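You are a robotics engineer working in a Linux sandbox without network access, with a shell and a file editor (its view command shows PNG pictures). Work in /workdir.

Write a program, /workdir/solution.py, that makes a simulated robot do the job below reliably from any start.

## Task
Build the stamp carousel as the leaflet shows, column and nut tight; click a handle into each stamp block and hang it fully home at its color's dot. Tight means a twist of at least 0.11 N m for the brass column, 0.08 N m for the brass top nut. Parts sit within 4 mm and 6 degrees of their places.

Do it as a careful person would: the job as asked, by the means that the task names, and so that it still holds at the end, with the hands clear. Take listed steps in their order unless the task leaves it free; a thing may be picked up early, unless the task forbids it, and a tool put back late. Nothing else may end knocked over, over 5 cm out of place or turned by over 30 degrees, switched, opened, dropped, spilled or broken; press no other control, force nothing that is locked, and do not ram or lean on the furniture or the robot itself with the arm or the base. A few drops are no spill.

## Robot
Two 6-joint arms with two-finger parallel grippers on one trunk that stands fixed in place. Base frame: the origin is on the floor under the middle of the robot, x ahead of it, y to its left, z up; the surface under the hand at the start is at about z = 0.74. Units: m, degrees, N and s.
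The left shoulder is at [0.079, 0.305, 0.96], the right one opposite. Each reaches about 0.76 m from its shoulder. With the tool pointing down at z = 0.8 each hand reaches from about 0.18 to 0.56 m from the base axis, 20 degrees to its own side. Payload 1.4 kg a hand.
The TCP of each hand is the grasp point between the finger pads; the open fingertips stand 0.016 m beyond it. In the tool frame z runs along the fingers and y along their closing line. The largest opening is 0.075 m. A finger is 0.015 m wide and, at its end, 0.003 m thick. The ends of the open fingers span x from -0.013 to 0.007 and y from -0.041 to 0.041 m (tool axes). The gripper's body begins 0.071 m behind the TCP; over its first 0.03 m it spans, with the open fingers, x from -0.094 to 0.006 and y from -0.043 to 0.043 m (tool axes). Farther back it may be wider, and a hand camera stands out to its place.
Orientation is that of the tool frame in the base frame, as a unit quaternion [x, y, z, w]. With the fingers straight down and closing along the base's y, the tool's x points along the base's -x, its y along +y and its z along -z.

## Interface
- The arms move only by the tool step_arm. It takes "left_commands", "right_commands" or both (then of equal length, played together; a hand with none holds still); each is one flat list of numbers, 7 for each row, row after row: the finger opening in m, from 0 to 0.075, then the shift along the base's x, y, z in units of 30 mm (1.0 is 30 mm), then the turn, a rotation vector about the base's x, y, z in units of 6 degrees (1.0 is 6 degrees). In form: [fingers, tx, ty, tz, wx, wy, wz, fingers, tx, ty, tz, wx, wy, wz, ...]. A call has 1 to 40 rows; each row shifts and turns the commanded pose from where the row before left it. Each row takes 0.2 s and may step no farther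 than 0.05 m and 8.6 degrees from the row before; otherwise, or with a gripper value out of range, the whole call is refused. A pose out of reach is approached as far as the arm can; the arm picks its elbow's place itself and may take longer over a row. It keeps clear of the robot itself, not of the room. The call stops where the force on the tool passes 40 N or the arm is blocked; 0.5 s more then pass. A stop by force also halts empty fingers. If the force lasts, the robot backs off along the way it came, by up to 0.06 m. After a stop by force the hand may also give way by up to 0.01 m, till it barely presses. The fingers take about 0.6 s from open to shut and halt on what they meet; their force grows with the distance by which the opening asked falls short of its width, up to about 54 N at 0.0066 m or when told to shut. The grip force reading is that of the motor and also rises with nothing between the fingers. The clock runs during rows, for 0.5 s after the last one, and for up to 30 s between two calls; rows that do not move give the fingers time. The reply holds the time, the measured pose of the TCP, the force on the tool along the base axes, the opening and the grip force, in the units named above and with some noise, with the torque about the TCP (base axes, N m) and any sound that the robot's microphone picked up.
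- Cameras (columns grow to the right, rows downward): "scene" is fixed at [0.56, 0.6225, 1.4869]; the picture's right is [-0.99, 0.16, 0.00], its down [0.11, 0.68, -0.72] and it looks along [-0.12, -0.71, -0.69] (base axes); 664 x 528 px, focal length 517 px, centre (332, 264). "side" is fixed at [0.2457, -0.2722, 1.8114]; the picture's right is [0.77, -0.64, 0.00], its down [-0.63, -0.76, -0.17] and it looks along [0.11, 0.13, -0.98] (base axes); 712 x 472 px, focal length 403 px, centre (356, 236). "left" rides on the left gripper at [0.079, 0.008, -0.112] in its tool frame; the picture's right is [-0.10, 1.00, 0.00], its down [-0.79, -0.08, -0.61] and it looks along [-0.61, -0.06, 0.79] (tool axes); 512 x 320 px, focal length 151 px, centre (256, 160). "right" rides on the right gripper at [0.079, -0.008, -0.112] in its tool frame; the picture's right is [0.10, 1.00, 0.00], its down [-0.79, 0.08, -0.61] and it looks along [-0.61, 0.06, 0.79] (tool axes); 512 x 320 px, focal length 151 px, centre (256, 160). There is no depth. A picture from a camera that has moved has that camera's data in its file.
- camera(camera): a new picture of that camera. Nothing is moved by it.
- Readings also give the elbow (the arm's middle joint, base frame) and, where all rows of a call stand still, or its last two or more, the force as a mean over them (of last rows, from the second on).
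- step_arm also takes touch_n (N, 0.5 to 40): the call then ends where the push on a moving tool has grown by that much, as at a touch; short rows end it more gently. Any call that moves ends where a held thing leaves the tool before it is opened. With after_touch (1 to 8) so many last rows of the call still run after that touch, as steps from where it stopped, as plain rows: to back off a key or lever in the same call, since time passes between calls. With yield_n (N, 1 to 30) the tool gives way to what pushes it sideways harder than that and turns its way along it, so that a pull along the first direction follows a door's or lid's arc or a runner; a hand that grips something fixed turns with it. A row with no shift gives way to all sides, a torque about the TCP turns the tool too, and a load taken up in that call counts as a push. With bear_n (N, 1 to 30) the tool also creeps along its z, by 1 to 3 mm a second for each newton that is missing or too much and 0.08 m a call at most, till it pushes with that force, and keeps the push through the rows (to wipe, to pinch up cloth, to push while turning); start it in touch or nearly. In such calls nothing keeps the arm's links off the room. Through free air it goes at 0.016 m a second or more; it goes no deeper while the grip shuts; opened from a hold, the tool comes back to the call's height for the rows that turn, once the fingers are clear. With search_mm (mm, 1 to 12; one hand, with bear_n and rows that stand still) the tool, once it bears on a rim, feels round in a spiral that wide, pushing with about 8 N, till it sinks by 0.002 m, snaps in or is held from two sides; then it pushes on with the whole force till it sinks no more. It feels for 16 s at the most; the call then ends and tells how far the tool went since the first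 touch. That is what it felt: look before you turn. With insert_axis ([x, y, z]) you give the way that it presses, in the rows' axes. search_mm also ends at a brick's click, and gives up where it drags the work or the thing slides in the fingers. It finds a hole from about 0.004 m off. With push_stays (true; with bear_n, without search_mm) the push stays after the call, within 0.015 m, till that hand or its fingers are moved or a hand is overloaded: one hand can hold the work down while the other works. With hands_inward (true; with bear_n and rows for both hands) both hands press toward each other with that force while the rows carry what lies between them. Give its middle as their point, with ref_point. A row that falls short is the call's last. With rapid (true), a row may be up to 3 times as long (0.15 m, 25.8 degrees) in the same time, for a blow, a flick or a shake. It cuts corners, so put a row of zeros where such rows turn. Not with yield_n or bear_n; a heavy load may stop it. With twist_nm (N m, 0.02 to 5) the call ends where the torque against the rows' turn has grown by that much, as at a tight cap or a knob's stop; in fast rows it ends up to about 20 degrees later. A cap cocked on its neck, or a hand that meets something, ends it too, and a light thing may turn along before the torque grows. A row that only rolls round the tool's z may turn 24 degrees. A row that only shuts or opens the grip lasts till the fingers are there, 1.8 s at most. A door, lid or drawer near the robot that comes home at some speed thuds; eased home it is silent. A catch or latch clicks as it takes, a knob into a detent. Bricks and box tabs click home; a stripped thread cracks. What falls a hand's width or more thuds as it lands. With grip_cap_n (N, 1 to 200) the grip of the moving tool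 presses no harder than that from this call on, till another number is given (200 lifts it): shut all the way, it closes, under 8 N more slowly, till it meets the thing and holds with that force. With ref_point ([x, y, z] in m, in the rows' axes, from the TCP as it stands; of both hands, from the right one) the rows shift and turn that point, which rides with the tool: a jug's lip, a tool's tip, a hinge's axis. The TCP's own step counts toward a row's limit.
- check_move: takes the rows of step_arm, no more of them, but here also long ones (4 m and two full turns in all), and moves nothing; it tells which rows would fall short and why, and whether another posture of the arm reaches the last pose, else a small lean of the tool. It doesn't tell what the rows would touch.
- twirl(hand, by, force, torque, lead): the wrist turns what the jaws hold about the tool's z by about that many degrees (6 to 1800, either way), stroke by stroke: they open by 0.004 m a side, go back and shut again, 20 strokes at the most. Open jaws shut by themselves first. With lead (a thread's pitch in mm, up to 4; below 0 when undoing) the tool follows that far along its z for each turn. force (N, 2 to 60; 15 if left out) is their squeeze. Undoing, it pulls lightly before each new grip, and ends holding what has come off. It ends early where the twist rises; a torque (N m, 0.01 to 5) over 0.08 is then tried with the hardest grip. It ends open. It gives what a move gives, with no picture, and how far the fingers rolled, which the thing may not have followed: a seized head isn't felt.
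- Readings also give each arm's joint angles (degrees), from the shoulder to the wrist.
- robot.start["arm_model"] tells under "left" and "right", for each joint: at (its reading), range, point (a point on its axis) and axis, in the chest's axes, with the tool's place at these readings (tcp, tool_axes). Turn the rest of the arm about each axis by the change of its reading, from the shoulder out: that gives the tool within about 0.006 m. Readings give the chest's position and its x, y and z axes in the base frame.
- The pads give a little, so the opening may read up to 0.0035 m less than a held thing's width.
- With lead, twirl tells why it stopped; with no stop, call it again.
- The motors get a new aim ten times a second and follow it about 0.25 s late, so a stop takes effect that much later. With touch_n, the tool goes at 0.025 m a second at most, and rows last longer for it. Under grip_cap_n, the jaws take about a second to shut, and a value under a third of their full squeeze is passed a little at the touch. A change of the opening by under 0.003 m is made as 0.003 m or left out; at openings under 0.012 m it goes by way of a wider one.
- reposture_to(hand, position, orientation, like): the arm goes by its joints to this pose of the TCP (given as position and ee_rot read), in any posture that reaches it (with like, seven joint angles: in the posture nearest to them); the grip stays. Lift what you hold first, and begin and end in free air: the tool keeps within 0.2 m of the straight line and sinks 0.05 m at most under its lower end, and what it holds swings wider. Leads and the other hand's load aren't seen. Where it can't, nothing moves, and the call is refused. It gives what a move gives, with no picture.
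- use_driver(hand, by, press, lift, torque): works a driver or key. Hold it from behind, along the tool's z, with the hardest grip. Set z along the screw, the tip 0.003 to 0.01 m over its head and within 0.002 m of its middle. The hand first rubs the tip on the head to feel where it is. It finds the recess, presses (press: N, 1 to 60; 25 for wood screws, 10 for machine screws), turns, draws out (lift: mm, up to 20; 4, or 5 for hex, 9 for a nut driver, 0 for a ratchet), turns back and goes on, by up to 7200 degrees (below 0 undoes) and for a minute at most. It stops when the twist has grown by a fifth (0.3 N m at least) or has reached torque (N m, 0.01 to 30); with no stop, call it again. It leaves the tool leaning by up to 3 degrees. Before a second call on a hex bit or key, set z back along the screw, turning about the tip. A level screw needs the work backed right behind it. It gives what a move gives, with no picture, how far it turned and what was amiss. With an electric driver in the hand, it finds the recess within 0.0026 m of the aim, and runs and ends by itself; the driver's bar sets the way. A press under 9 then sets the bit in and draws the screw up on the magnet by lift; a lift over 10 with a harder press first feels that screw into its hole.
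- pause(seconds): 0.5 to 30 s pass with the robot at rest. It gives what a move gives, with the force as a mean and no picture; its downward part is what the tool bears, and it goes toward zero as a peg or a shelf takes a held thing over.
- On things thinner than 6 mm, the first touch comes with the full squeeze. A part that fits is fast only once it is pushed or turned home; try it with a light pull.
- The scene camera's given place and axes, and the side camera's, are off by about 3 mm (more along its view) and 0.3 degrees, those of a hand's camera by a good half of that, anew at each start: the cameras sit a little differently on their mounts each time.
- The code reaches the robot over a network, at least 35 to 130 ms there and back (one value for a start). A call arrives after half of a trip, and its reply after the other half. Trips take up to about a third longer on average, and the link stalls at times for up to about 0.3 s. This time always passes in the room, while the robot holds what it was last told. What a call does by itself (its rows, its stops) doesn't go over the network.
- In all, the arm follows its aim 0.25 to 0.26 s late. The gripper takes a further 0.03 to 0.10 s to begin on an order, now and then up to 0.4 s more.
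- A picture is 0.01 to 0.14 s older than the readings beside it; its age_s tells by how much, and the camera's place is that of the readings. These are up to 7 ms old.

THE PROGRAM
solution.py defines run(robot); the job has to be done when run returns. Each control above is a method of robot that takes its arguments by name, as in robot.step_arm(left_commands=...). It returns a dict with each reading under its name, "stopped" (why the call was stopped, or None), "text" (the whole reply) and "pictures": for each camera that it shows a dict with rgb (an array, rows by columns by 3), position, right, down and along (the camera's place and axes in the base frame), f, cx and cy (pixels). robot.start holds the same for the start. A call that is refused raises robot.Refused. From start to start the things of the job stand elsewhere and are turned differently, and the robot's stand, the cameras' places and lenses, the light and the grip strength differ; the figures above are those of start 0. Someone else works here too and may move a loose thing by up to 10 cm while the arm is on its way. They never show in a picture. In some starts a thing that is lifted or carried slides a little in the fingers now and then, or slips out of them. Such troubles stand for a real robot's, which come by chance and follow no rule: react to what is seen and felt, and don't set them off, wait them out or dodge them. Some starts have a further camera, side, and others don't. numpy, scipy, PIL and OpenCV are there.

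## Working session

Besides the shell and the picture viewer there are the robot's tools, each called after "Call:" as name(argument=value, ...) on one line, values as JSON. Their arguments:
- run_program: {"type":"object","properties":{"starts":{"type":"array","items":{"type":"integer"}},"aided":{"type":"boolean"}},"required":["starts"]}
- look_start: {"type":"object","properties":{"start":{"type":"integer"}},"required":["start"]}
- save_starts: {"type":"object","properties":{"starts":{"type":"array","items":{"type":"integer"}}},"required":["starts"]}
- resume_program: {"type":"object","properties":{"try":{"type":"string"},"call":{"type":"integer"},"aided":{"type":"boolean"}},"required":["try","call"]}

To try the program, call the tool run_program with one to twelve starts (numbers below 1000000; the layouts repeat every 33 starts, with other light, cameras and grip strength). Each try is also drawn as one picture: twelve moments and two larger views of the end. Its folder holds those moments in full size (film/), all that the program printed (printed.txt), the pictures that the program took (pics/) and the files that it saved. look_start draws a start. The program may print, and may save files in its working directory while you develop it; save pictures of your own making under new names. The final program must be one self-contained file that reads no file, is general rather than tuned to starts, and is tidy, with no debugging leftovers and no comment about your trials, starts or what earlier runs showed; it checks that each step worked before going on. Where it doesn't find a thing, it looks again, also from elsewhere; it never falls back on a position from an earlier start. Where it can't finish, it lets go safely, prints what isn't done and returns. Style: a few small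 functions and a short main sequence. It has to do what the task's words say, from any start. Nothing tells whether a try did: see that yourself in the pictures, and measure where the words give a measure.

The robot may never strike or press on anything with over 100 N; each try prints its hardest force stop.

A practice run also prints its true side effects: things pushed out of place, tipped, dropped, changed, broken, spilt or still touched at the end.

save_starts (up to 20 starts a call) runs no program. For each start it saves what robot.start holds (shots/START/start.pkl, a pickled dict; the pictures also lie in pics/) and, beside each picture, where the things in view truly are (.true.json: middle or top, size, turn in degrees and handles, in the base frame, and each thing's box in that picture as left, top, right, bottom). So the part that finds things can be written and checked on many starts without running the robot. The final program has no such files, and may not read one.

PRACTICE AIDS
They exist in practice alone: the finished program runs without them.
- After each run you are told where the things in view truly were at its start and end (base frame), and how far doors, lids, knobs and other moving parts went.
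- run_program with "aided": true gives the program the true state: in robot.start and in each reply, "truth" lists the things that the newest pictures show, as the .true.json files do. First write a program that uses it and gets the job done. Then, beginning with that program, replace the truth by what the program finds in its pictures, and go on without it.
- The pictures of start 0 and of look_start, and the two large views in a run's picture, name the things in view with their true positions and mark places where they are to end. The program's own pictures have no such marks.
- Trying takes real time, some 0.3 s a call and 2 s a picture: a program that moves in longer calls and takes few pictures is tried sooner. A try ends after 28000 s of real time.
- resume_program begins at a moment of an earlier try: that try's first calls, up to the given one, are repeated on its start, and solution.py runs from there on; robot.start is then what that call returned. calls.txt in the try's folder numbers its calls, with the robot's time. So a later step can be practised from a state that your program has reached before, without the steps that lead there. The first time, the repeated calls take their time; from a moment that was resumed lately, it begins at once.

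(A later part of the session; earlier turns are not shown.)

```bash
cd /workdir && wc -l src/*.py && cat src/60_plan.py src/50_table.py
```

```text
  212 src/00_geometry.py
  240 src/10_calibration.py
  212 src/20_arm.py
  201 src/30_shapes.py
  182 src/40_vision.py
  128 src/50_table.py
  200 src/60_plan.py
  362 src/70_skills.py
  210 src/80_job.py
   67 src/85_main.py
 2014 total


# ---------------------------------------------------------------- choosing holds

ROLLS = spin(np.arange(0, 360, 15))
BACK = frame(-UP * 0.05)        # from where a hand closes in along its fingers
LIFT = UP * 0.04
FROM_ABOVE = (0, 10, 20, 30, 40, 47, 53, 56, -15, -30)
ACROSS = (90, 75, 60, 45, 40, 105, 120, 135, 142, -90, -75, -60, -45, -38, -105, -120)

# Where parts are held, in mm: from and to which height, how wide they are there, and the tilts of the hand.
KNOB, NECK, FERRULE = (41, 53, 24.6, FROM_ABOVE + ACROSS), (17, 26, 10, ACROSS), (8.5, 13, 16, ACROSS)
STATIONS = {
    'foot': [(22, 30, 7.2, FROM_ABOVE)], 'wheel': [(8, 22, 26, FROM_ABOVE)], 'nut': [(7, 18, 26, FROM_ABOVE + ACROSS)],
    'block': [(6, 20, 38, FROM_ABOVE + ACROSS)], 'column': [(94, 108, 8, FROM_ABOVE), (30, 44, 17.6, ACROSS), (60, 74, 17.2, ACROSS)],
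    'handle': [KNOB, NECK, FERRULE], 'stamp': [(53, 65, 24.6, FROM_ABOVE + ACROSS), (6, 20, 38, ACROSS)]}


class Hold:
    """A way to hold a part: its axis lies between the pads, tilted from the fingers' direction."""

    def __init__(self, station, tilt, place, margin):
        low, high, self.width = np.array(station[:3]) / 1000
        self.tilt, self.height, self.opening = tilt, (low + high) / 2, min(self.width + 2 * margin, OPEN)
        self.force = 12 if high - low < 0.006 else 200      # a narrow rim topples under a hard squeeze
        self.mount = frame(place) @ pitch(180 + tilt) @ frame(-UP * self.height)
        x, _, z = carry(self.mount, UP * np.linspace(low, high, 9)[:, None]).T
        depth = np.min([0.0175 - z, 0.004 - x, 0.75 * (x + 0.012) + 0.66 * (0.0175 - z)], 0)
        self.cost = 6 * (1 - np.clip(depth / 0.006, 0, 1).mean()) + 40 * norm(place - PAD) + 0.008 / margin


@lru_cache(maxsize=None)
def holds(kind):
    """The holds in which the fingers meet nothing of the part but its station, the best first."""
    shape, found = SHAPES[kind], []
    for station in STATIONS[kind.split()[-1]]:
        margins = {'handle': (0.008, 0.004), 'column': (0.01, 0.005)}.get(kind, (0.01,))
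        for tilt, x, z, margin in product(station[3], (-0.001, -0.004, -0.008), (0.005, 0.008, 0.011, 0.014, 0.017), margins):
            hold = Hold(station, tilt, np.array([x, 0, z]), margin)
            hold.cost += 1000 * max(0.0035 - shape.gap(carry(inverse(hold.mount), hand(hold.opening).surface)).min(), 0)
            if hand(hold.width + 0.002).gap(carry(hold.mount, shape.surface)).min() > 0:
                found.append(hold)
    found.sort(key=lambda hold: hold.cost)
    return [hold for hold in found if hold.cost < max(6.2, found[0].cost + 2.5)]


class Goal:
    """Poses that a part may take, each at a cost; the way that it comes there from; who may bring it, how tilted."""

    def __init__(self, poses, way=LIFT, costs=0.0, arms=None, tilt=180):
        self.poses, self.way, self.costs, self.arms, self.tilt = poses, way, costs, arms, tilt


def where(part):
    """The goal of taking a part up from where it is."""
    awkward = angle(axis(part.pose), UP) > 60 or norm(part.middle[:2]) > 0.6
    return Goal(part.pose @ spin(bearing(part.pose[2, :3]) + np.arange(0, 360, 5 if awkward else 15)))


def strain(arm, tools, way):
    """The cost of working at these poses: leaning, near the end of a joint's range, or just as it went wrong before."""
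    room = np.min([arm.room(poses) for poses in (tools, tools @ BACK, frame(way) @ tools)], 0)
    lean = angle(axis(tools), -UP)
    askew = angle(-tools[..., :3, 0] * [1, 1, 0], (spot(tools) - arm.chain.root) * [1, 1, 0])
    cramped = (np.maximum(15 - room, 0) / 8) ** 2 + 2.5 * np.maximum(4 - room, 0)
    again = sum((norm(spot(tools) - spot(pose)) < 0.07) & (norm(tools[..., :3, :3] - pose[:3, :3]).max(-1) < 0.5) for pose in arm.mishaps)
    return np.where(room > 0.5, cramped + (lean / 35) ** 2 + (askew / 120) ** 2 + 1.5 * again, np.inf)


def crowding(gap):
    return np.inf if gap < -0.001 else (max(0.009 - gap, 0) / 0.004) ** 2 + 4000 * max(0.0015 - gap, 0)


def cheapest(bounds, extra, limit=np.inf):
    """The least of bounds[i] + extra(i, how much it may be) under a limit, and its i."""
    best = limit, None
    for i in np.argsort(bounds):
        if bounds[i] >= best[0] - 0.2:
            break
        cost = bounds[i] + extra(i, best[0] - bounds[i])
        if cost < best[0]:
            best = cost, i
    return best if best[1] is not None else (np.inf, None)


def work_clearance(arm, opening, tool, way, cloud):
    poses = np.array([tool, tool @ frame(spot(BACK) / 2), tool @ BACK, frame(way / 2) @ tool, frame(way) @ tool])
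    return clearance(arm.rig, hand(opening), poses, cloud[norm(cloud - spot(tool, -0.1)) < 0.27]).min()


def best_tool(arm, mount, opening, goal, cloud, limit=np.inf):
    """The cost and pose of the hand that has a part at its goal in the easiest way."""
    tools = goal.poses @ inverse(mount)
    above = carry(tools, hand(opening).corners)[..., 2].min(-1) > TABLE
    bounds = np.full(len(tools), np.inf)
    if above.any():
        bounds[above] = strain(arm, tools[above], goal.way)
    cost, i = cheapest(bounds + goal.costs, lambda i, _: crowding(work_clearance(arm, opening, tools[i], goal.way, cloud)), limit)
    return cost, None if i is None else tools[i]


def tool_for(arm, part, mount, opening, goal):
    tool = best_tool(arm, mount, opening, goal, others_than(arm.rig, part))[1]
    if tool is None:
        raise Trouble(f'the {arm.name} hand has no room to work with the {part.kind}')
    return tool


def best_hold(arm, part, goals, choice, limit):
    """The cost and hold with which an arm best has a part at all these goals."""
    choice = [hold for hold in choice if all(abs(hold.tilt) <= goal.tilt for goal in goals)]
    if not choice or any(arm not in (goal.arms or arm.rig.arms) for goal in goals):
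        return np.inf, None
    cloud = others_than(arm.rig, part)
    tools = goals[0].poses @ inverse(np.array([hold.mount for hold in choice]))[:, None]
    least = strain(arm, tools, goals[0].way).min(1) + sum(np.min(goal.costs) for goal in goals)

    def extra(i, spare):
        total = -least[i]
        for goal in goals:
            if total < spare:
                total += best_tool(arm, choice[i].mount, choice[i].opening, goal, cloud, spare - total)[0]
        return total
    cost, i = cheapest([hold.cost for hold in choice] + least, extra, limit)
    return cost, None if i is None else choice[i]


def route(rig, part, goal):
    """The cheapest way for a part to its goal: its cost, and the arms with their holds in turn."""
    choice, best = holds(part.kind), (30.0, [])
    for arm in sorted(rig.arms, key=lambda arm: norm(part.middle - arm.chain.root)):
        cost, hold = best_hold(arm, part, [where(part), goal], choice, best[0])
        if hold:
            best = cost, [(arm, hold)]
    low = [hold for hold in choice if hold.height < 0.4 * part.shape.height and abs(hold.tilt) > 55]
    high = [hold for hold in choice if hold.height > 0.75 * part.shape.height and abs(hold.tilt) < 25]
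    for arm in rig.arms if low and high else ():
        first, giving = best_hold(arm, part, [where(part)], low, best[0])
        second, taking = best_hold(arm.other, part, [goal], high, best[0] - first)
        if taking and giving:
            best = first + second, [(arm, giving), (arm.other, taking)]
    return best


def meeting(part, hold):
    """Poses for the hand that holds a part and for the other one to take it over, low above the table."""
    giver, taker, count = part.holder, part.holder.other, 20000
    places = RANDOM.uniform([0.25, -0.3, TABLE + 0.04], [0.6, 0.3, TABLE + 0.22], (count, 3))
    poses = frame(places, Rotation.random(count, random_state=RANDOM).as_matrix()) @ frame(-UP * part.shape.middle)
    gives = poses @ inverse(part.mount)
    takes = poses @ spin(RANDOM.uniform(0, 360, count)) @ inverse(hold.mount)
    risk = 15 * (places[:, 2] - TABLE) + 30 * np.maximum(0.12 - on_map(giver.rig.table.edge, places, 0.0), 0)
    cloud = others_than(giver.rig, part)
    giving = hand(giver.width + 0.02)

    def extra(i, _):
        room = min(work_clearance(giver, giver.width + 0.02, gives[i], 0 * UP, cloud),
                   work_clearance(taker, hold.opening, takes[i], 0 * UP, cloud),
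                   clearance(giver.rig, part.shape, poses[i], cloud))
        between = work_clearance(taker, hold.opening, takes[i], 0 * UP, carry(gives[i], giving.surface))
        return crowding(room / 3) + crowding(between / 1.5)
    i = cheapest(strain(giver, gives, 0 * UP) + strain(taker, takes, 0 * UP) + risk, extra)[1]
    if i is None:
        raise Trouble('the hands find no place to meet')
    return gives[i], takes[i]


def free_places(rig, part, dislike):
    """The goal of resting a part on bare table, at places that are disliked the least."""
    places = GRID[::2, ::2].reshape(-1, 3)
    size = max(part.shape.radius, part.shape.height * 0.7 * (part.shape.rests[0][1] > 0))
    spare = free_room(rig, places, part) - size
    if rig.site is not None and part.kind != 'foot':
        spare = np.minimum(spare, norm(places - rig.site) - SITE_ROOM - 0.01)
    brink = 60 * np.maximum(0.11 - on_map(rig.table.edge, places, 0.0), 0)
    costs = np.where(spare > 0.008, dislike(places) + brink + 40 * np.maximum(0.04 - spare, 0), np.inf)
    best = np.argsort(costs)[RANDOM.integers(0, 1 + RANDOM.integers(0, 250, 240))]
    makeshift = (np.arange(240) % 4 == 0) * (len(part.shape.rests) > 1)
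    height, tilt = np.array(part.shape.rests)[makeshift * 1].T
    poses = frame(places[best] + np.outer(height / 1000, UP)) @ spin(RANDOM.uniform(0, 360, 240)) @ pitch(tilt)
    poses = poses @ ROLLS[RANDOM.integers(0, 24, 240)] @ frame(-UP * part.shape.middle)
    return Goal(poses, costs=costs[best] - min(costs.min(), 99) + 12 * makeshift)


def remoteness(arms, places):
    """How awkward places are for these arms."""
    spans = np.array([norm((places - arm.chain.root)[..., :2]) for arm in arms])
    return (np.maximum(spans - 0.43, 0) ** 2 + np.maximum(0.3 - spans, 0) ** 2).sum(0) / 0.06 ** 2


def detour(rig, part, goal, arms):
    """The cost of getting a part to its goal by way of a place handy for these arms, the route there, and that place."""
    nearer = free_places(rig, part, partial(remoteness, arms))
    (cost, steps), before = route(rig, part, nearer), part.pose
    if not steps:
        return np.inf, [], None
    arm, hold = steps[-1]
    part.pose = tool_for(arm, part, hold.mount, hold.opening, nearer) @ hold.mount
    onward, nearer, part.pose = route(rig, part, goal)[0], where(part), before
    return cost + onward, steps, nearer


# ---------------------------------------------------------------- the table, and keeping clear of what is on it

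def patches(mask, size):
    """The convex hulls of a mask's large patches that are so many cells wide, the largest first."""
    wide = cv2.morphologyEx(np.uint8(mask), cv2.MORPH_OPEN, np.ones((size, size)))
    outlines = cv2.findContours(wide, cv2.RETR_EXTERNAL, cv2.CHAIN_APPROX_SIMPLE)[0]
    return [cv2.fillConvexPoly(np.zeros_like(wide), cv2.convexHull(outline), 1)
            for outline in sorted(outlines, key=cv2.contourArea, reverse=True) if cv2.contourArea(outline) > 400]


def distance_map(mask):
    return (cv2.distanceTransform(np.uint8(mask == 0), cv2.DIST_L2, 5) - 0.5) * CELL


def on_map(image, points, outside):
    return lookup(image, ((points[..., :2] - GRID[0, 0, :2]) / CELL)[..., ::-1], outside)


class Table:
    """The table's top, the cork rack on it, and large things that are no parts."""
    RACK = np.array([0.05, 0.0825, 0.015])      # its corner from the middle of its underside

    def __init__(self, views):
        shares = [material_map(some, GRID, 'wood') + material_map(some, GRID, 'cork') for some in (views, views[:-1])]
        self.bare = blur(np.maximum(*shares), 1) > 0.62         # the arms hide some of it from the last view, the scene's
        self.top = (patches(self.bare, 7) or [np.uint8(self.bare)])[0]
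        self.edge, self.clutter = distance_map(1 - self.top), np.ones_like(self.top, np.float32)
        cork = material_map(views, GRID + UP * self.RACK, 'cork') * self.top
        place = GRID.reshape(-1, 3)[blur(cork, 9).argmax()]
        rim = np.array([[x, y, 0] for x, y in product(np.linspace(-1, 1, 15), repeat=2) if max(abs(x), abs(y)) == 1])
        inner, outer = [np.vstack([rim * (self.RACK + side * far) for far in (0.003, 0.008, 0.02)]) for side in (-1, 1)]
        placed = lambda x: nudged(frame(place), x @ np.diag([0.012, 0.02, 0, 0, 0, 0.5])[[0, 1, 5]])
        contrast = lambda poses: (on_map(cork, carry(poses, inner), 0.0) - on_map(cork, carry(poses, outer), 0.0)).sum(1)
        self.rack = placed(climb(lambda x: 5 * contrast(placed(x)), 3, 8))

    def note_clutter(self, parts):
        covered = (self.top > self.bare) & (self.rack_gap(GRID) > 0.02)
        for part in parts:
            covered &= norm((GRID - part.middle)[..., :2]) > part.shape.radius + 0.025
        self.clutter = distance_map(sum(patches(covered, 13), 0 * self.top))

    def rack_gap(self, points):
        return (np.abs(carry(inverse(self.rack), points)) - self.RACK).max(-1)

    def gap(self, points):
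        """How far points stay from the rack and the clutter."""
        return np.minimum(self.rack_gap(points), np.maximum(on_map(self.clutter, points, 1.0), points[..., 2] - TABLE - 0.3))


def others_than(rig, part):
    """Surface points of all parts but one."""
    return np.vstack([np.zeros((0, 3))] + [other.surface for other in rig.parts if other is not part])


def obstacles(arm):
    """Surface points of all that an arm must not touch on its way."""
    return np.vstack([others_than(arm.rig, arm.load), carry(arm.other.pose(), hand(arm.other.width).surface)])


def clearance(rig, solid, poses, cloud):
    """How far a solid stays from everything at each of these poses.  The flat table may be come nearer to."""
    surface = carry(poses, solid.surface)
    gaps = np.minimum(2.5 * (surface[..., 2] - TABLE), rig.table.gap(surface) if rig.table else 1.0)
    return np.minimum(gaps.min(-1), solid.gap(carry(inverse(poses), cloud)).min(-1, initial=1.0))


def free_room(rig, places, *without):
    """The radius of bare table round some places."""
    room = np.minimum(on_map(rig.table.edge, places, 0.0), rig.table.gap(places))
    for part in rig.parts:
        if part not in without and not part.holder:
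            room = np.minimum(room, cKDTree(part.surface[:, :2]).query(places[..., :2])[0])
    return room


def raised(arm, q, degrees):
    """Motor angles with the shoulder drawn back, which lifts the hand and, as far as can be, keeps its lean."""
    return np.clip(q + np.radians(degrees) * np.array([0, -1, 0, 1, 0, 0]), *(arm.chain.limits + [[0.04], [-0.04]]))


def through(corners):
    """Motor angles for rows that start and end gently and pass the given ones."""
    corners = np.array(corners)
    sizes = np.degrees(np.abs(np.diff(corners, axis=0))) / [4.5, 4.5, 5.5, 7, 7, 8]
    ends = np.r_[0, np.cumsum(sizes.max(1) + 1e-6)]
    along = ends[-1] * eased(int(0.9 * ends[-1]) + 4)
    return np.array([np.interp(along, ends, joint) for joint in corners.T]).T


def path_clearance(arm, path, cloud):
    tools = np.array([arm.pose(q) for q in path])
    gaps = np.minimum(clearance(arm.rig, hand(max(arm.opening, arm.width)), tools, cloud), body_gap(tools) + 0.025)
    if arm.load:
        gaps = np.minimum(gaps, clearance(arm.rig, arm.load.shape, tools @ arm.load.mount, cloud))
    return gaps


def travel(arm, goal):
    """Takes the hand to a pose, over whatever is in the way.  An idle other hand is parked first."""
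    if not arm.other.load and not arm.other.parked():
        swing_over(arm.other, arm.other.joints(arm.other.home))
    swing_over(arm, arm.joints(goal))


def stand_offs(arm, q):
    """These motor angles, and others from which the hand gets to them straight down or along its fingers."""
    backs = [back for far in (0.06, 0.12) for back in (frame(UP * far) @ arm.pose(q), arm.pose(q) @ frame(-UP * far))]
    return list(enumerate([q] + [arm.joints(back) for back in backs if arm.room(back) > 0]))


def swing_over(arm, goal):
    """Moves the motors to a goal along the first of ever wider ways that is free."""
    cloud, best = obstacles(arm), (-1.0, None)
    wanted = np.clip(0.8 * path_clearance(arm, [arm.q, goal], cloud).min(), 0.001, 0.025)
    ends = sorted(product(stand_offs(arm, arm.q), stand_offs(arm, goal)), key=lambda pair: pair[0][0] + pair[1][0])
    for ((_, start), (_, end)), (first, second) in product(ends, sorted(product((0, 6, 13, 22, 32), repeat=2), key=sum)):
        path = through([arm.q, start, raised(arm, start, first), raised(arm, end, second), end, goal])
        checks = np.vstack([path, (path[1:] + path[:-1]) / 2])
        apart = np.minimum(np.abs(checks - arm.q).max(1), np.abs(checks - goal).max(1))
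        spare = (path_clearance(arm, checks, cloud) - np.interp(np.degrees(apart), [2, 9], [wanted, 0.028])).min()
        best = max(best, (spare, path), key=lambda entry: entry[0])
        if spare > 0:
            break
    if best[0] < -0.02:
        raise Trouble(f'the {arm.name} hand finds no free way')
    arm.follow(best[1])
```

```bash
cd /workdir && cat src/70_skills.py
```

```text
# ---------------------------------------------------------------- looking at parts

OUTLOOKS = [([0.31, 0.30, 0.91], (0, 15, 0)), ([0.50, 0.33, 0.90], (35, 22, 0)),
            ([0.50, 0.08, 0.90], (-15, 28, -25)), ([0.33, 0.05, 0.90], (-70, 10, -40))]       # for the left hand
SHADED = {'yellow': 'brass', 'brass': 'walnut'}     # what a material may pass for in the shade of a hand


def look_round(arm, stray):
    """Pictures of the table from several sides, each from up to so far off the usual place."""
    views = []
    for place, (yaw, lean, toward) in OUTLOOKS:
        tool = frame(np.multiply(place, [1, arm.sign, 1]), attitude(yaw * arm.sign, lean, toward * arm.sign))
        q = arm.joints(tool) + stray * RANDOM.uniform(-1, 1, 6) * [1, 0, 0, 0, 1, 3]
        free = [q for q in [raised(arm, q, up) for up in (0, 5, 10, 20)] if path_clearance(arm, [q], obstacles(arm)) > 0.03]
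        if free:
            travel(arm, arm.pose(free[0]))
            views.append(arm.look())
    swing_over(arm, arm.joints(arm.home))
    return views


def look_everywhere(rig):
    """Pictures of the table from all cameras.  The first ones fix the frame that all is measured in."""
    first = rig.table is None
    park(rig)
    if first:
        rig.scene()
    views = [view for arm in rig.arms for view in look_round(arm, 0.0 if first else 0.15)]
    if first:
        rig.calibration.freeze(views)
    return views + [rig.scene()]


def survey(rig):
    """Looks over the table, and searches for the parts that are not where they were."""
    first, views = rig.table is None, look_everywhere(rig)
    rig.table = rig.table or Table(views)
    for stamp in [part for part in stamps_at_work(rig) if part.built and not part.holder]:
        check_hanging(rig, stamp, views)
    for part in [part for part in rig.parts if not part.built and not part.holder]:
        if part.missed or not measured(rig, part, views, 0.5):
            rig.parts.remove(part)
    for view, part in product(views, rig.parts):
        blot(view, view.clear, part)
    for least, kind in product((0.5, 0.3), SHAPES):
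        if missing(rig, kind):
            search(rig, kind, views, least)
    if first:
        rig.table.note_clutter(rig.parts)


def the(rig, kind):
    if not parts(rig, kind):
        raise Trouble(f'the {kind} is not to be seen')
    return parts(rig, kind)[0]


def freedom_of(part):
    """The likely errors of a part's pose, as shifts and turns about its middle."""
    if not part.holder:
        return np.diag([0.003, 0.003, 0.0002, 0, 0, 0.15]) if part.built else resting(part.shape)
    tool, play = part.holder.pose(), [[0.04], [0.05], [0.04]] if part.kind == 'handle' else [[0.008], [0.035], [0.008]]
    shifts, turns = tool[:3, :3].T * [[0.002], [0.001], [0.0012]], tool[:3, :3].T * play
    return np.block([[shifts, 0 * shifts], [np.cross(turns, part.middle - carry(tool, PAD[None])), turns]])


def measured(rig, part, views, least=0.25):
    """Fits a part's pose to new pictures; tells whether they bear it out.  All that is built moves with what carries it."""
    before, others, shape = part.pose, [other for other in rig.parts if other is not part], part.shape
    for view in views if shape.material == 'yellow' or shape.material == 'brass' and part.holder else []:
        view.shares[shape.material] = cv2.add(view.shares[shape.material], view.shares[SHADED[shape.material]])
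    masked, turned = sights(views, sample(part), others), before @ ROLLS
    start = turned[agreement(shape, turned, masked).argmax()] if shape.dots and part.built else before
    pose, part.score = fit(shape, start, masked, freedom_of(part))
    if norm(spot(pose) - spot(start)) > 0.002:
        pose, part.score = fit(shape, pose, masked, freedom_of(part))
    leap = max(norm(spot(pose, end) - spot(before, end)) for end in (0, shape.height)) > 0.003
    if part.holder and leap and part.score < agreement(shape, before[None], masked)[0] + 0.05:
        return False
    if part.score > least:
        part.pose = pose
        for other in others if part.sure else []:
            if other.built:
                other.pose = pose @ inverse(before) @ other.pose
    return part.score > least


def measure(rig, part, views, least=0.13):
    """Corrects a part's pose by close pictures.  What a hand holds is known by feel to be there."""
    large = part.shape.radius > 0.05 and not part.built
    if not measured(rig, part, views, 0.3 if large else 0.13) and not part.holder and (large or part.score < least):
        raise Trouble(f'the {part.kind} is not where it should be')


# ---------------------------------------------------------------- taking parts up and putting them down

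WEIGHT = {'foot': 11.5, 'column': 2.1, 'wheel': 1.0, 'nut': 0.8}


def park(rig):
    for arm in sorted(rig.arms, key=lambda arm: bool(arm.load)):
        if not arm.parked():
            swing_over(arm, arm.joints(arm.home))


def reach(arm, tool, within=0.001, tip=PAD, step=0.01):
    """Moves straight to a pose and makes sure that the pads, or the tip of an upright load, are there."""
    arm.line(tool, step)
    if not arm.settle(tool, within, tip, axis(tool) if tip is PAD else UP):
        raise Trouble(f'something is in the way of the {arm.name} hand')


def close(arm, width, force=200):
    arm.grip(0, force)
    if not -0.004 < arm.width - width < 0.002:
        raise Trouble(f'the {arm.name} hand missed its hold')


def grasp(arm, part, hold, tool, looks=True):
    """Closes the hand on a part, measuring it twice on the way."""
    mount, arm.hold, arm.opening = inverse(tool) @ part.pose, hold, hold.opening
    travel(arm, tool @ BACK)
    part.missed = True
    for share, within, least in ((0.5, 0.003, 0.11), (0, 0.001, 0.02)):      # at the last it lies in the hand's shadow
        if looks:
            measure(arm.rig, part, [eye.look() for eye in (arm, part.holder) if eye], least)
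        reach(arm, part.pose @ inverse(mount) @ frame(spot(BACK) * share), within, step=0.007)
    close(arm, hold.width, hold.force)
    part.pass_to(arm)
    part.missed = False
    across, lengthwise = spot(part.mount, hold.height) * [0, 1, 0], axis(part.mount)
    part.mount = nudged(part.mount, np.r_[-across, rotvec(swing(lengthwise, lengthwise * [1, 0, 1]))], hold.height)


def back_off(arm, way):
    """Moves the hand along a way, as far as the arm allows."""
    poses = [frame(way * share) @ arm.pose() for share in (1, 0.7, 0.4)]
    for pose in [pose for pose in poses if arm.room(pose) > -3][:1]:
        arm.line(pose, 0.01)


def withdraw(arm):
    """Opens the hand and draws it back along its fingers."""
    arm.press(0 * UP)
    if arm.load:
        arm.load.pass_to(None)
    arm.grip(max(arm.hold.opening, arm.opening))
    back_off(arm, -0.05 * axis(arm.pose()))


def bear(arm):
    """Lets the hand exert just the force that carries its load."""
    arm.press(UP * WEIGHT.get(arm.load and arm.load.kind, 0.0))


def lift(arm):
    lifted = frame(LIFT) @ arm.pose()
    bear(arm)
    arm.line(lifted, 0.008)
    measured(arm.rig, arm.load, [arm.look()])


def pick(arm, part, hold):
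    grasp(arm, part, hold, tool_for(arm, part, hold.mount, hold.opening, where(part)))
    lift(arm)


def hand_over(part, hold):
    giver = part.holder
    gives, takes = meeting(part, hold)
    travel(giver, gives)
    grasp(giver.other, part, hold, giver.pose() @ inverse(gives) @ takes)
    withdraw(giver)
    bear(part.holder)
    back_off(part.holder, -0.05 * axis(part.holder.pose()))


def take(part, steps):
    """Follows a route; returns the arm that then holds the part."""
    if not steps:
        raise Trouble(f'no hand can take the {part.kind} where it belongs')
    pick(steps[0][0], part, steps[0][1])
    if steps[1:]:
        hand_over(part, steps[1][1])
    return part.holder


def ease(arm, goal):
    """What it costs to have the held part at a goal."""
    suits = arm in (goal.arms or arm.rig.arms) and abs(arm.hold.tilt) <= goal.tilt
    return best_tool(arm, arm.load.mount, arm.hold.opening, goal, others_than(arm.rig, arm.load))[0] if suits else np.inf


def empty_hands(rig):
    for arm in rig.arms:
        if arm.load:
            put(arm, free_places(rig, arm.load, partial(remoteness, [arm])))


def fetch(rig, part, goal):
    """Gets a part into a hand that can bring it to a goal, if need be by way of a handier place."""
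    if part.holder and ease(part.holder, goal) < 9:
        return part.holder
    empty_hands(rig)
    cost, steps = route(rig, part, goal)
    if cost > 9:
        detours = [detour(rig, part, goal, arms) for arms in (rig.arms, [rig.left], [rig.right])]
        total, first_steps, nearer = min(detours, key=lambda entry: entry[0])
        if total < cost or first_steps and not steps:
            put(take(part, first_steps), nearer)
            steps = route(rig, part, goal)[1]
    return take(part, steps)


def bring(arm, goal):
    """Carries the held part to where its way to the goal begins; returns the part's pose at the goal."""
    part = arm.load
    tool = tool_for(arm, part, part.mount, arm.hold.opening, goal)
    travel(arm, frame(goal.way) @ tool)
    return tool @ part.mount


def put(arm, goal):
    """Sets the held part down on the table; from a little above it if the fingertips would get there first."""
    part, over = arm.load, UP * (0.0 if ease(arm, goal) < 15 else 0.006)
    pose = bring(arm, Goal(frame(over) @ goal.poses, costs=goal.costs))
    measured(arm.rig, part, [arm.look()])
    reach(arm, frame(UP * 0.006) @ pose @ inverse(part.mount), 0.003)
    arm.line(frame(-UP * 0.001) @ pose @ inverse(part.mount), 0.003)
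    shift = (part.middle - spot(pose, part.shape.middle)) * [1, 1, 0]
    withdraw(arm)
    part.pose = frame(shift - over) @ pose
    if not part.missed:
        measure(arm.rig, part, [arm.look()])


def move(rig, part, goal):
    put(fetch(rig, part, goal), goal)


# ---------------------------------------------------------------- fitting parts together

TIGHT = 0.2     # N m on the wrist at rest, well over its friction and over what is asked for
OFFSETS = np.array([[x, y, 0] for x, y in product(np.linspace(-0.006, 0.006, 31), repeat=2)])


def on_top(part, height, **demands):
    """The goal of standing on a part's axis."""
    return Goal(frame(spot(part.pose, height)) @ ROLLS, UP * 0.025, **demands)


def peck(arm, tool, carrying, above):
    """Sets the held part down from so far above a pose of the hand, and presses lightly."""
    if norm(arm.push - carrying):
        arm.follow(arm.straight(frame(UP * 0.002) @ arm.pose()), carrying)
        arm.line(frame(UP * (spot(tool) - spot(arm.pose()) + above)) @ arm.pose(), 0.004)
    reach(arm, frame(UP * above) @ tool, above / 5, spot(arm.load.mount), 0.004)
    arm.line(frame(-UP * 0.002) @ tool, 0.002)
    arm.press(carrying - 4.5 * UP)


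def likeliest(landings, sunk, expected):
    """The offset at which a part most likely goes in, after it did or did not at others."""
    near = lambda points: np.exp(-(norm((OFFSETS[:, None] - points)[..., :2]) / 0.0012) ** 4)
    prior = (1 + (norm(OFFSETS - expected) / 0.003) ** 2) ** -3
    return OFFSETS[(near(OFFSETS) @ (prior * np.where(sunk, near(landings) + 0.003, 1 - 0.9 * near(landings)).prod(1))).argmax()]


def seat(arm, base, height, depth):
    """Sets the held part on the peg or hole of a base: feels the rim beside it, then tries round about until it sinks in."""
    part, carrying = arm.load, arm.push
    axes = bring(arm, on_top(base, height))[:3, :3]
    back_off(arm, -0.015 * unit(arm.pose()[:3, 0] * [1, 1, 0]))      # out of the camera's sight of the base
    view = arm.look()
    measure(arm.rig, part, [view])
    if part.kind != 'wheel':        # it hides what it goes on
        measure(arm.rig, base, [view])
    hole, part.missed = spot(base.pose, height), True
    tool, sight = frame(hole, axes) @ inverse(part.mount), (hole - view.eye) / (hole - view.eye)[2]
    peck(arm, frame(unit(np.cross(UP, sight)) * (depth + 0.003)) @ tool, carrying, 0.011)
    landings, drift = (spot(part.pose) - hole)[None], 0 * UP
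    note('   rim ', mm(landings[-1]), arm.force)
    if landings[0, 2] < -0.007:
        raise Trouble(f'the {part.kind} does not meet the {base.kind}')
    for _ in range(14):
        rim = landings[:, 2].max()
        offset = likeliest(landings, landings[:, 2] < rim - 0.55 * depth, rim * (sight - UP))   # errors lie along the sight
        peck(arm, frame(offset - drift + UP * rim) @ tool, carrying, 0.0035)
        landings = np.vstack([landings, spot(part.pose) - hole])
        drift = drift + (landings[-1] - offset) * [1, 1, 0] / len(landings)
        note('   peck', mm(offset), mm(landings[-1]), arm.force)
        if landings[-1, 2] < rim - 0.55 * depth:
            part.missed = False
            return
    raise Trouble(f'the {part.kind} does not go in')


def upright(centre, yaws):
    """Poses of a hand that points straight down with its pads at a point."""
    return frame(centre) @ spin(yaws) @ frame(-DOWN @ PAD, DOWN)


def roll(arm, start, centre, degrees, **options):
    """Turns the hand from a pose round the vertical through a point; returns why it stopped short."""
    turns = spin(degrees * eased(int(abs(degrees) / 8) + 4))
    return arm.play(arm.rows([arm.joints(tool) for tool in frame(centre) @ turns @ frame(-centre) @ start]), **options)


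def stroke_ends(arm, centre):
    """The yaws between which an upright hand can turn clockwise round a point."""
    yaws = bearing(centre - arm.chain.root) + np.arange(110, -111, -5)
    free = yaws[arm.room(upright(centre, yaws)) > 3]
    if len(free) < 12:
        raise Trouble(f'the {arm.name} hand has no room to turn')
    return free[0], free[-1]


def yaw_of(arm):
    ahead = bearing(spot(arm.pose()) - arm.chain.root)
    return ahead + (bearing(-arm.pose()[:3, 0]) - ahead + 180) % 360 - 180


def stroke(arm, centre, first, last):
    """Grips what stands at a centre and turns it clockwise; tells whether it was tight from the outset."""
    reach(arm, upright(centre, first), 0.0015)
    close(arm, 0.0255)
    roll(arm, upright(centre, first), centre, -10)
    tight = arm.torque[2] > TIGHT
    show(arm, 'test')
    if not tight:
        roll(arm, upright(centre, first - 10), centre, last - first + 10, twist_nm=0.3)
        show(arm, 'stroke')
    arm.grip(0.05)
    return tight


def tighten(arm, part, base, home, grip, turns):
    """Screws a seated part down by about so many turns to its home height on a base, gripping it at a height."""
    rig, centre = arm.rig, spot(base.pose, home + grip)
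    first, last = stroke_ends(arm, centre)
    part.built = base.built = base.sure = True
    if arm.load:
        part.turned = max(yaw_of(arm) - last, 0)
        roll(arm, arm.pose(), centre, -part.turned)
        withdraw(arm)
    part.pose, arm.opening = frame(spot(base.pose, home + 0.004)), 0.05
    travel(arm, upright(centre, yaw_of(arm).clip(last, first)) @ frame(spot(BACK) * 0.7))
    measure(rig, base, [arm.look()])
    tight = False
    while not tight and part.turned < 360 * (turns + 4):
        centre = spot(base.pose, home + grip + 0.005 * max(1 - part.turned / 360 / turns, 0))
        roll(arm, upright(at_height(centre, spot(arm.pose(), PAD[2])[2]), yaw_of(arm)), centre, first - yaw_of(arm))
        tight = stroke(arm, centre, first, last) and part.turned > 180 * turns
        part.turned += max(first - yaw_of(arm), 30)
    withdraw(arm)
    part.pose = frame(spot(base.pose, home))
    if not tight:
        raise Trouble(f'the {part.kind} does not get tight')
    part.sure = True
    measured(rig, base, [arm.look()])
```

```bash
cd /workdir && cat src/80_job.py src/85_main.py
```

```text
# ---------------------------------------------------------------- the job

HOME = 0.055        # from the wheel's axis to a stamp that is home in its slot
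SITE_ROOM = 0.125       # kept clear round the carousel's axis


def choose_site(rig):
    """The arm that is to turn the screws, and a place for the carousel where it can do that from straight above."""
    foot = the(rig, 'foot')
    places = np.vstack([spot(foot.pose), GRID[::2, ::2].reshape(-1, 3)])
    edge, gap = on_map(rig.table.edge, places, 0.0), rig.table.gap(places)
    costs = 40 * np.maximum(0.11 - edge, 0) + 30 * np.maximum(0.2 - gap, 0) + 99 * ((edge < 0.07) | (gap < 0.08))
    costs[0] -= 2
    for part in rig.parts:
        if part is not foot and not part.holder:
            costs += (norm((places - part.middle)[:, :2]) < SITE_ROOM) * (1 if 'block' in part.kind else 3)
    spans = np.array([norm((places - arm.chain.root)[:, :2]) for arm in rig.arms])
    costs = costs + ((spans - 0.38) / 0.04) ** 2 + 99 * (spans > 0.425) + ((spans[::-1] - 0.56) / 0.04) ** 2
    side, index = np.unravel_index(costs.argmin(), costs.shape)
    return rig.arms[side], at_height(places[index], TABLE)


def stand_foot(rig):
    rig.builder, rig.site = choose_site(rig)
    foot = the(rig, 'foot')
    for part in rig.parts:
        if part is not foot and not part.holder and norm((part.middle - rig.site)[:2]) < SITE_ROOM:
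            move(rig, part, free_places(rig, part, partial(remoteness, [rig.builder] if 'block' in part.kind else rig.arms)))
    if norm((foot.middle - rig.site)[:2]) > 0.005:
        move(rig, foot, Goal(frame(rig.site) @ ROLLS))
    foot.pose = frame(at_height(foot.middle, TABLE))


def screw_on(rig, kind, base, top, sink, home, grip, turns):
    """Sets a part on the thread that ends at a height over a base, and tightens it."""
    part = the(rig, kind)
    if not part.built:
        seat(fetch(rig, part, on_top(base, top, arms=[rig.builder], tilt=0)), base, top, sink)
    tighten(rig.builder, part, base, home, grip, turns)


def fit_column(rig):
    if norm((the(rig, 'foot').middle - rig.site)[:2]) > 0.02:
        stand_foot(rig)
    screw_on(rig, 'column', the(rig, 'foot'), top=0.03, sink=0.005, home=0.02, grip=0.083, turns=4)


def wheel_is_down(rig, views):
    wheel, home = the(rig, 'wheel'), spot(the(rig, 'column').pose, 0.085)
    wheel.pose = frame(home) @ spin(bearing(wheel.pose[:3, 0]))
    return measured(rig, wheel, views, 0.3) and norm(spot(wheel.pose) - home) < 0.006


def fit_wheel(rig):
    """Threads the wheel on the spindle's tip, from where it slides down once it is let go."""
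    wheel, column = the(rig, 'wheel'), the(rig, 'column')
    if not wheel.built:
        arm = fetch(rig, wheel, on_top(column, 0.117, tilt=35))
        seat(arm, column, 0.117, 0.008)
        wheel.built = True
        withdraw(arm)
        wheel.sure = wheel_is_down(rig, [arm.look()])
    wheel.sure = wheel.built = wheel.sure or wheel_is_down(rig, look_everywhere(rig))
    if not wheel.sure:
        wheel.pose = frame(spot(column.pose, 0.108), wheel.pose[:3, :3])
        raise Trouble('the wheel does not slide down')


def fit_nut(rig):
    screw_on(rig, 'nut', the(rig, 'wheel'), top=0.0325, sink=0.003, home=0.0235, grip=0.0125, turns=6)


def join(rig, block, handle):
    """Lets go of a handle that has clicked into a block, and notes that the two have become a stamp."""
    stamp = Part(block.kind.replace('block', 'stamp'), frame(at_height((block.middle + spot(handle.pose)) / 2, TABLE)))
    arm = handle.holder
    handle.pass_to(None)
    rig.parts = [part for part in rig.parts if part not in (block, handle)] + [stamp]
    rig.stock.remove('handle')
    rig.stock[rig.stock.index(block.kind)] = stamp.kind
    withdraw(arm)


def unjoin(rig, stamp):
    """Notes that a stamp has lost its block."""
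    rig.stock[rig.stock.index(stamp.kind)] = stamp.kind.replace('stamp', 'block')
    rig.stock.append('handle')
    stamp.kind, stamp.shape, stamp.mount = 'handle', SHAPES['handle'], stamp.mount @ frame(UP * 0.012)
    stamp.built = False


def easiest_handle(rig, goal):
    """The cost of bringing a handle to a goal, and that handle."""
    costs = [(ease(handle.holder, goal) - 9 if handle.holder else route(rig, handle, goal)[0], handle)
             for handle in parts(rig, 'handle') or [the(rig, 'handle')]]
    return min(costs, key=lambda entry: entry[0])


def click_handle(colour, rig):
    block = the(rig, f'{colour} block')
    socket = lambda: on_top(block, 0.021, tilt=10)
    cost, handle = easiest_handle(rig, socket())
    remote = min(remoteness([arm], block.middle) for arm in rig.arms) > 2
    if remote or cost > 8 or block.holder or angle(axis(block.pose), UP) > 20:
        move(rig, block, free_places(rig, block, partial(remoteness, rig.arms)))
        cost, handle = easiest_handle(rig, socket())
    arm, rig.heard = fetch(rig, handle, socket()), ''
    seat(arm, block, 0.021, 0.0075)
    for force in (20, 28):
        arm.press(-force * UP)
        show(arm, 'pressed')
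        if 'snap' in rig.heard:
            return join(rig, block, handle)
    handle.missed = True
    raise Trouble(f'the handle does not click into the {colour} block')


def slot(wheel, colour, radius, over=0.0):
    """Where a stamp's bottom is in or before its slot, with its knob so far over the wheel."""
    return carry(wheel.pose, [level(SLOT[colour]) * radius + UP * (over - 0.0465)])[0]


def slot_goal(wheel, colour):
    return Goal(frame(slot(wheel, colour, HOME, 0.005)) @ ROLLS, slot(wheel, colour, HOME + 0.06) - slot(wheel, colour, HOME))


def line_up(stamp, wheel, colour):
    """Brings the held stamp upright to the mouth of its slot."""
    arm = stamp.holder
    for radius in (0.09, 0.078):
        views = [arm.look(), arm.rig.scene()]
        measure(arm.rig, stamp, views)
        measure(arm.rig, wheel, views)
        axes = swing(axis(stamp.pose), UP) @ stamp.pose[:3, :3]
        reach(arm, frame(slot(wheel, colour, radius, 0.007), axes) @ inverse(stamp.mount), 0.0012, spot(stamp.mount, 0.04))


def slide_in(stamp, place):
    """Pushes the held stamp to the end of its slot and lowers it; draws it out again if it catches on the way."""
    arm, inward, stamp.built = stamp.holder, unit(place(0) - place(1)), True
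    arm.line(frame(place(HOME - 0.001, 0.006) - spot(stamp.pose)) @ arm.pose(), 0.003)
    arm.press(3 * inward)
    show(arm, 'down r %.1f' % (1000 * (place(0) - spot(stamp.pose, 0.04)) @ inward))
    if (place(HOME) - spot(stamp.pose, 0.04)) @ inward < 0.005:
        arm.line(frame(UP * (place(HOME, 0.001) - spot(stamp.pose))) @ arm.pose(), 0.002)
    else:
        arm.press(0 * UP)
        reach(arm, frame(place(0.095, 0.007) - spot(stamp.pose)) @ arm.pose(), 0.003, step=0.004)
        stamp.built = False


def retake(rig, stamp):
    """Takes hold of a stamp that hangs in its slot."""
    hanging, choice = Goal(stamp.pose @ ROLLS, UP * 0.005), [hold for hold in holds(stamp.kind) if hold.height > 0.05]
    (_, hold), arm = min(((best_hold(arm, stamp, [hanging], choice, 30), arm) for arm in rig.arms), key=lambda entry: entry[0][0])
    if not hold:
        raise Trouble(f'no hand can take the {stamp.kind}')
    grasp(arm, stamp, hold, tool_for(arm, stamp, hold.mount, hold.opening, hanging), looks=False)


def check_hanging(rig, stamp, views):
    """Sees by its knob whether a stamp is home, and whether it hangs in the wheel at all."""
    wheel, colour = the(rig, 'wheel'), stamp.shape.material
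    home = slot(wheel, colour, HOME)
    knob = Part('knob', frame(home))
    masked = sights(views, sample(knob), [part for part in rig.parts if part not in (stamp, wheel)])
    places = frame([slot(wheel, colour, radius) for radius in np.arange(HOME, 0.075, 0.002)])
    start = places[agreement(knob.shape, places, masked).argmax()]
    stamp.pose, score = fit(knob.shape, start, masked, np.diag([0.002, 0.002, 0.0002, 0, 0, 0])[:3])
    stamp.built, stamp.sure = score > 0.2, score > 0.2 and norm((spot(stamp.pose) - home)[:2]) < 0.0035
    note('   hanging', colour, '%.2f' % score, mm(spot(stamp.pose) - home), 'r %.1f' % (1000 * norm((stamp.middle - wheel.middle)[:2])))


def hang_stamp(colour, rig):
    if f'{colour} block' in rig.stock:
        click_handle(colour, rig)
    stamp, wheel = the(rig, f'{colour} stamp'), the(rig, 'wheel')
    if stamp.sure:
        return
    if stamp.built:
        retake(rig, stamp)
    else:
        bring(fetch(rig, stamp, slot_goal(wheel, colour)), slot_goal(wheel, colour))
    arm = stamp.holder
    for _ in range(4):
        if not stamp.built:
            line_up(stamp, wheel, colour)
        slide_in(stamp, partial(slot, wheel, colour))
        if stamp.built:
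            break
    else:
        raise Trouble(f'the {colour} stamp catches in its slot')
    withdraw(arm)
    views = [arm.look(), rig.scene()]
    measure(rig, wheel, views)
    check_hanging(rig, stamp, views)
    if not stamp.sure:
        raise Trouble(f'the {colour} stamp is not home')


def check_stamps(rig):
    """Looks at the finished carousel, and hangs again what is not home."""
    views = look_everywhere(rig)
    measure(rig, the(rig, 'wheel'), views)
    for colour in COLOURS:
        check_hanging(rig, the(rig, f'{colour} stamp'), views)
    for colour in COLOURS:
        hang_stamp(colour, rig)


# ---------------------------------------------------------------- the main sequence

def lift_clear(arm):
    """Lifts what a hand holds; from under the wheel it is drawn out first."""
    for wheel in [wheel for wheel in parts(arm.rig, 'wheel') if wheel.sure]:
        out = (arm.load.middle - wheel.middle) * [1, 1, 0]
        if norm(out) < 0.1 and spot(arm.load.pose)[2] < wheel.middle[2]:
            arm.line(frame(unit(out) * 0.105 - out) @ arm.pose(), 0.004)
    arm.load.built, arm.load.missed = False, True
    back_off(arm, LIFT)


def free_hands(rig):
    """After a mishap: eases off, gives up what is built in or lost, draws the hands back, and puts the rest down."""
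    for arm in rig.arms:
        arm.mishaps.append(arm.pose())
        if arm.load and (arm.load.built and 'stamp' not in arm.load.kind or abs(arm.width - arm.hold.width + 0.001) > 0.006):
            arm.load.pass_to(None)
        bear(arm)
    for stamp in stamps_at_work(rig) if 'pop' in rig.heard else []:
        unjoin(rig, stamp)
    rig.heard = ''
    for arm in sorted(rig.arms, key=lambda arm: bool(arm.load)):
        if arm.load:
            lift_clear(arm)
        elif arm.hold and not arm.parked():
            withdraw(arm)
            swing_over(arm, arm.joints(arm.home))
    empty_hands(rig)


def attempt(rig, step):
    """Carries out a step; after a mishap it looks over the table and tries again.  Tells whether it got done."""
    for tries in range(8):
        try:
            if tries:
                free_hands(rig)
                survey(rig)
            step(rig)
            return True
        except Trouble as trouble:
            print('Trouble:', trouble); note('TROUBLE', trouble)
    return False


def steps():
    yield 'look over the table', survey
    yield 'stand the foot in a free place', stand_foot
    yield 'screw the column on', fit_column
    yield 'put the wheel on', fit_wheel
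    yield 'screw the nut on', fit_nut
    for colour in ('orange', 'red', 'purple', 'blue', 'green', 'yellow'):
        yield f'click a handle into the {colour} block', partial(click_handle, colour)
        yield f'hang the {colour} stamp', partial(hang_stamp, colour)
    yield 'check the stamps', check_stamps


def run(robot):
    rig, todo = Rig(robot), list(steps())
    while todo and attempt(rig, todo[0][1]):
        todo.pop(0)
    if todo:
        print('Not done:', '; '.join(name for name, _ in todo))
    for tidy in (free_hands, park) if todo else (park,):
        attempt(rig, tidy)
```

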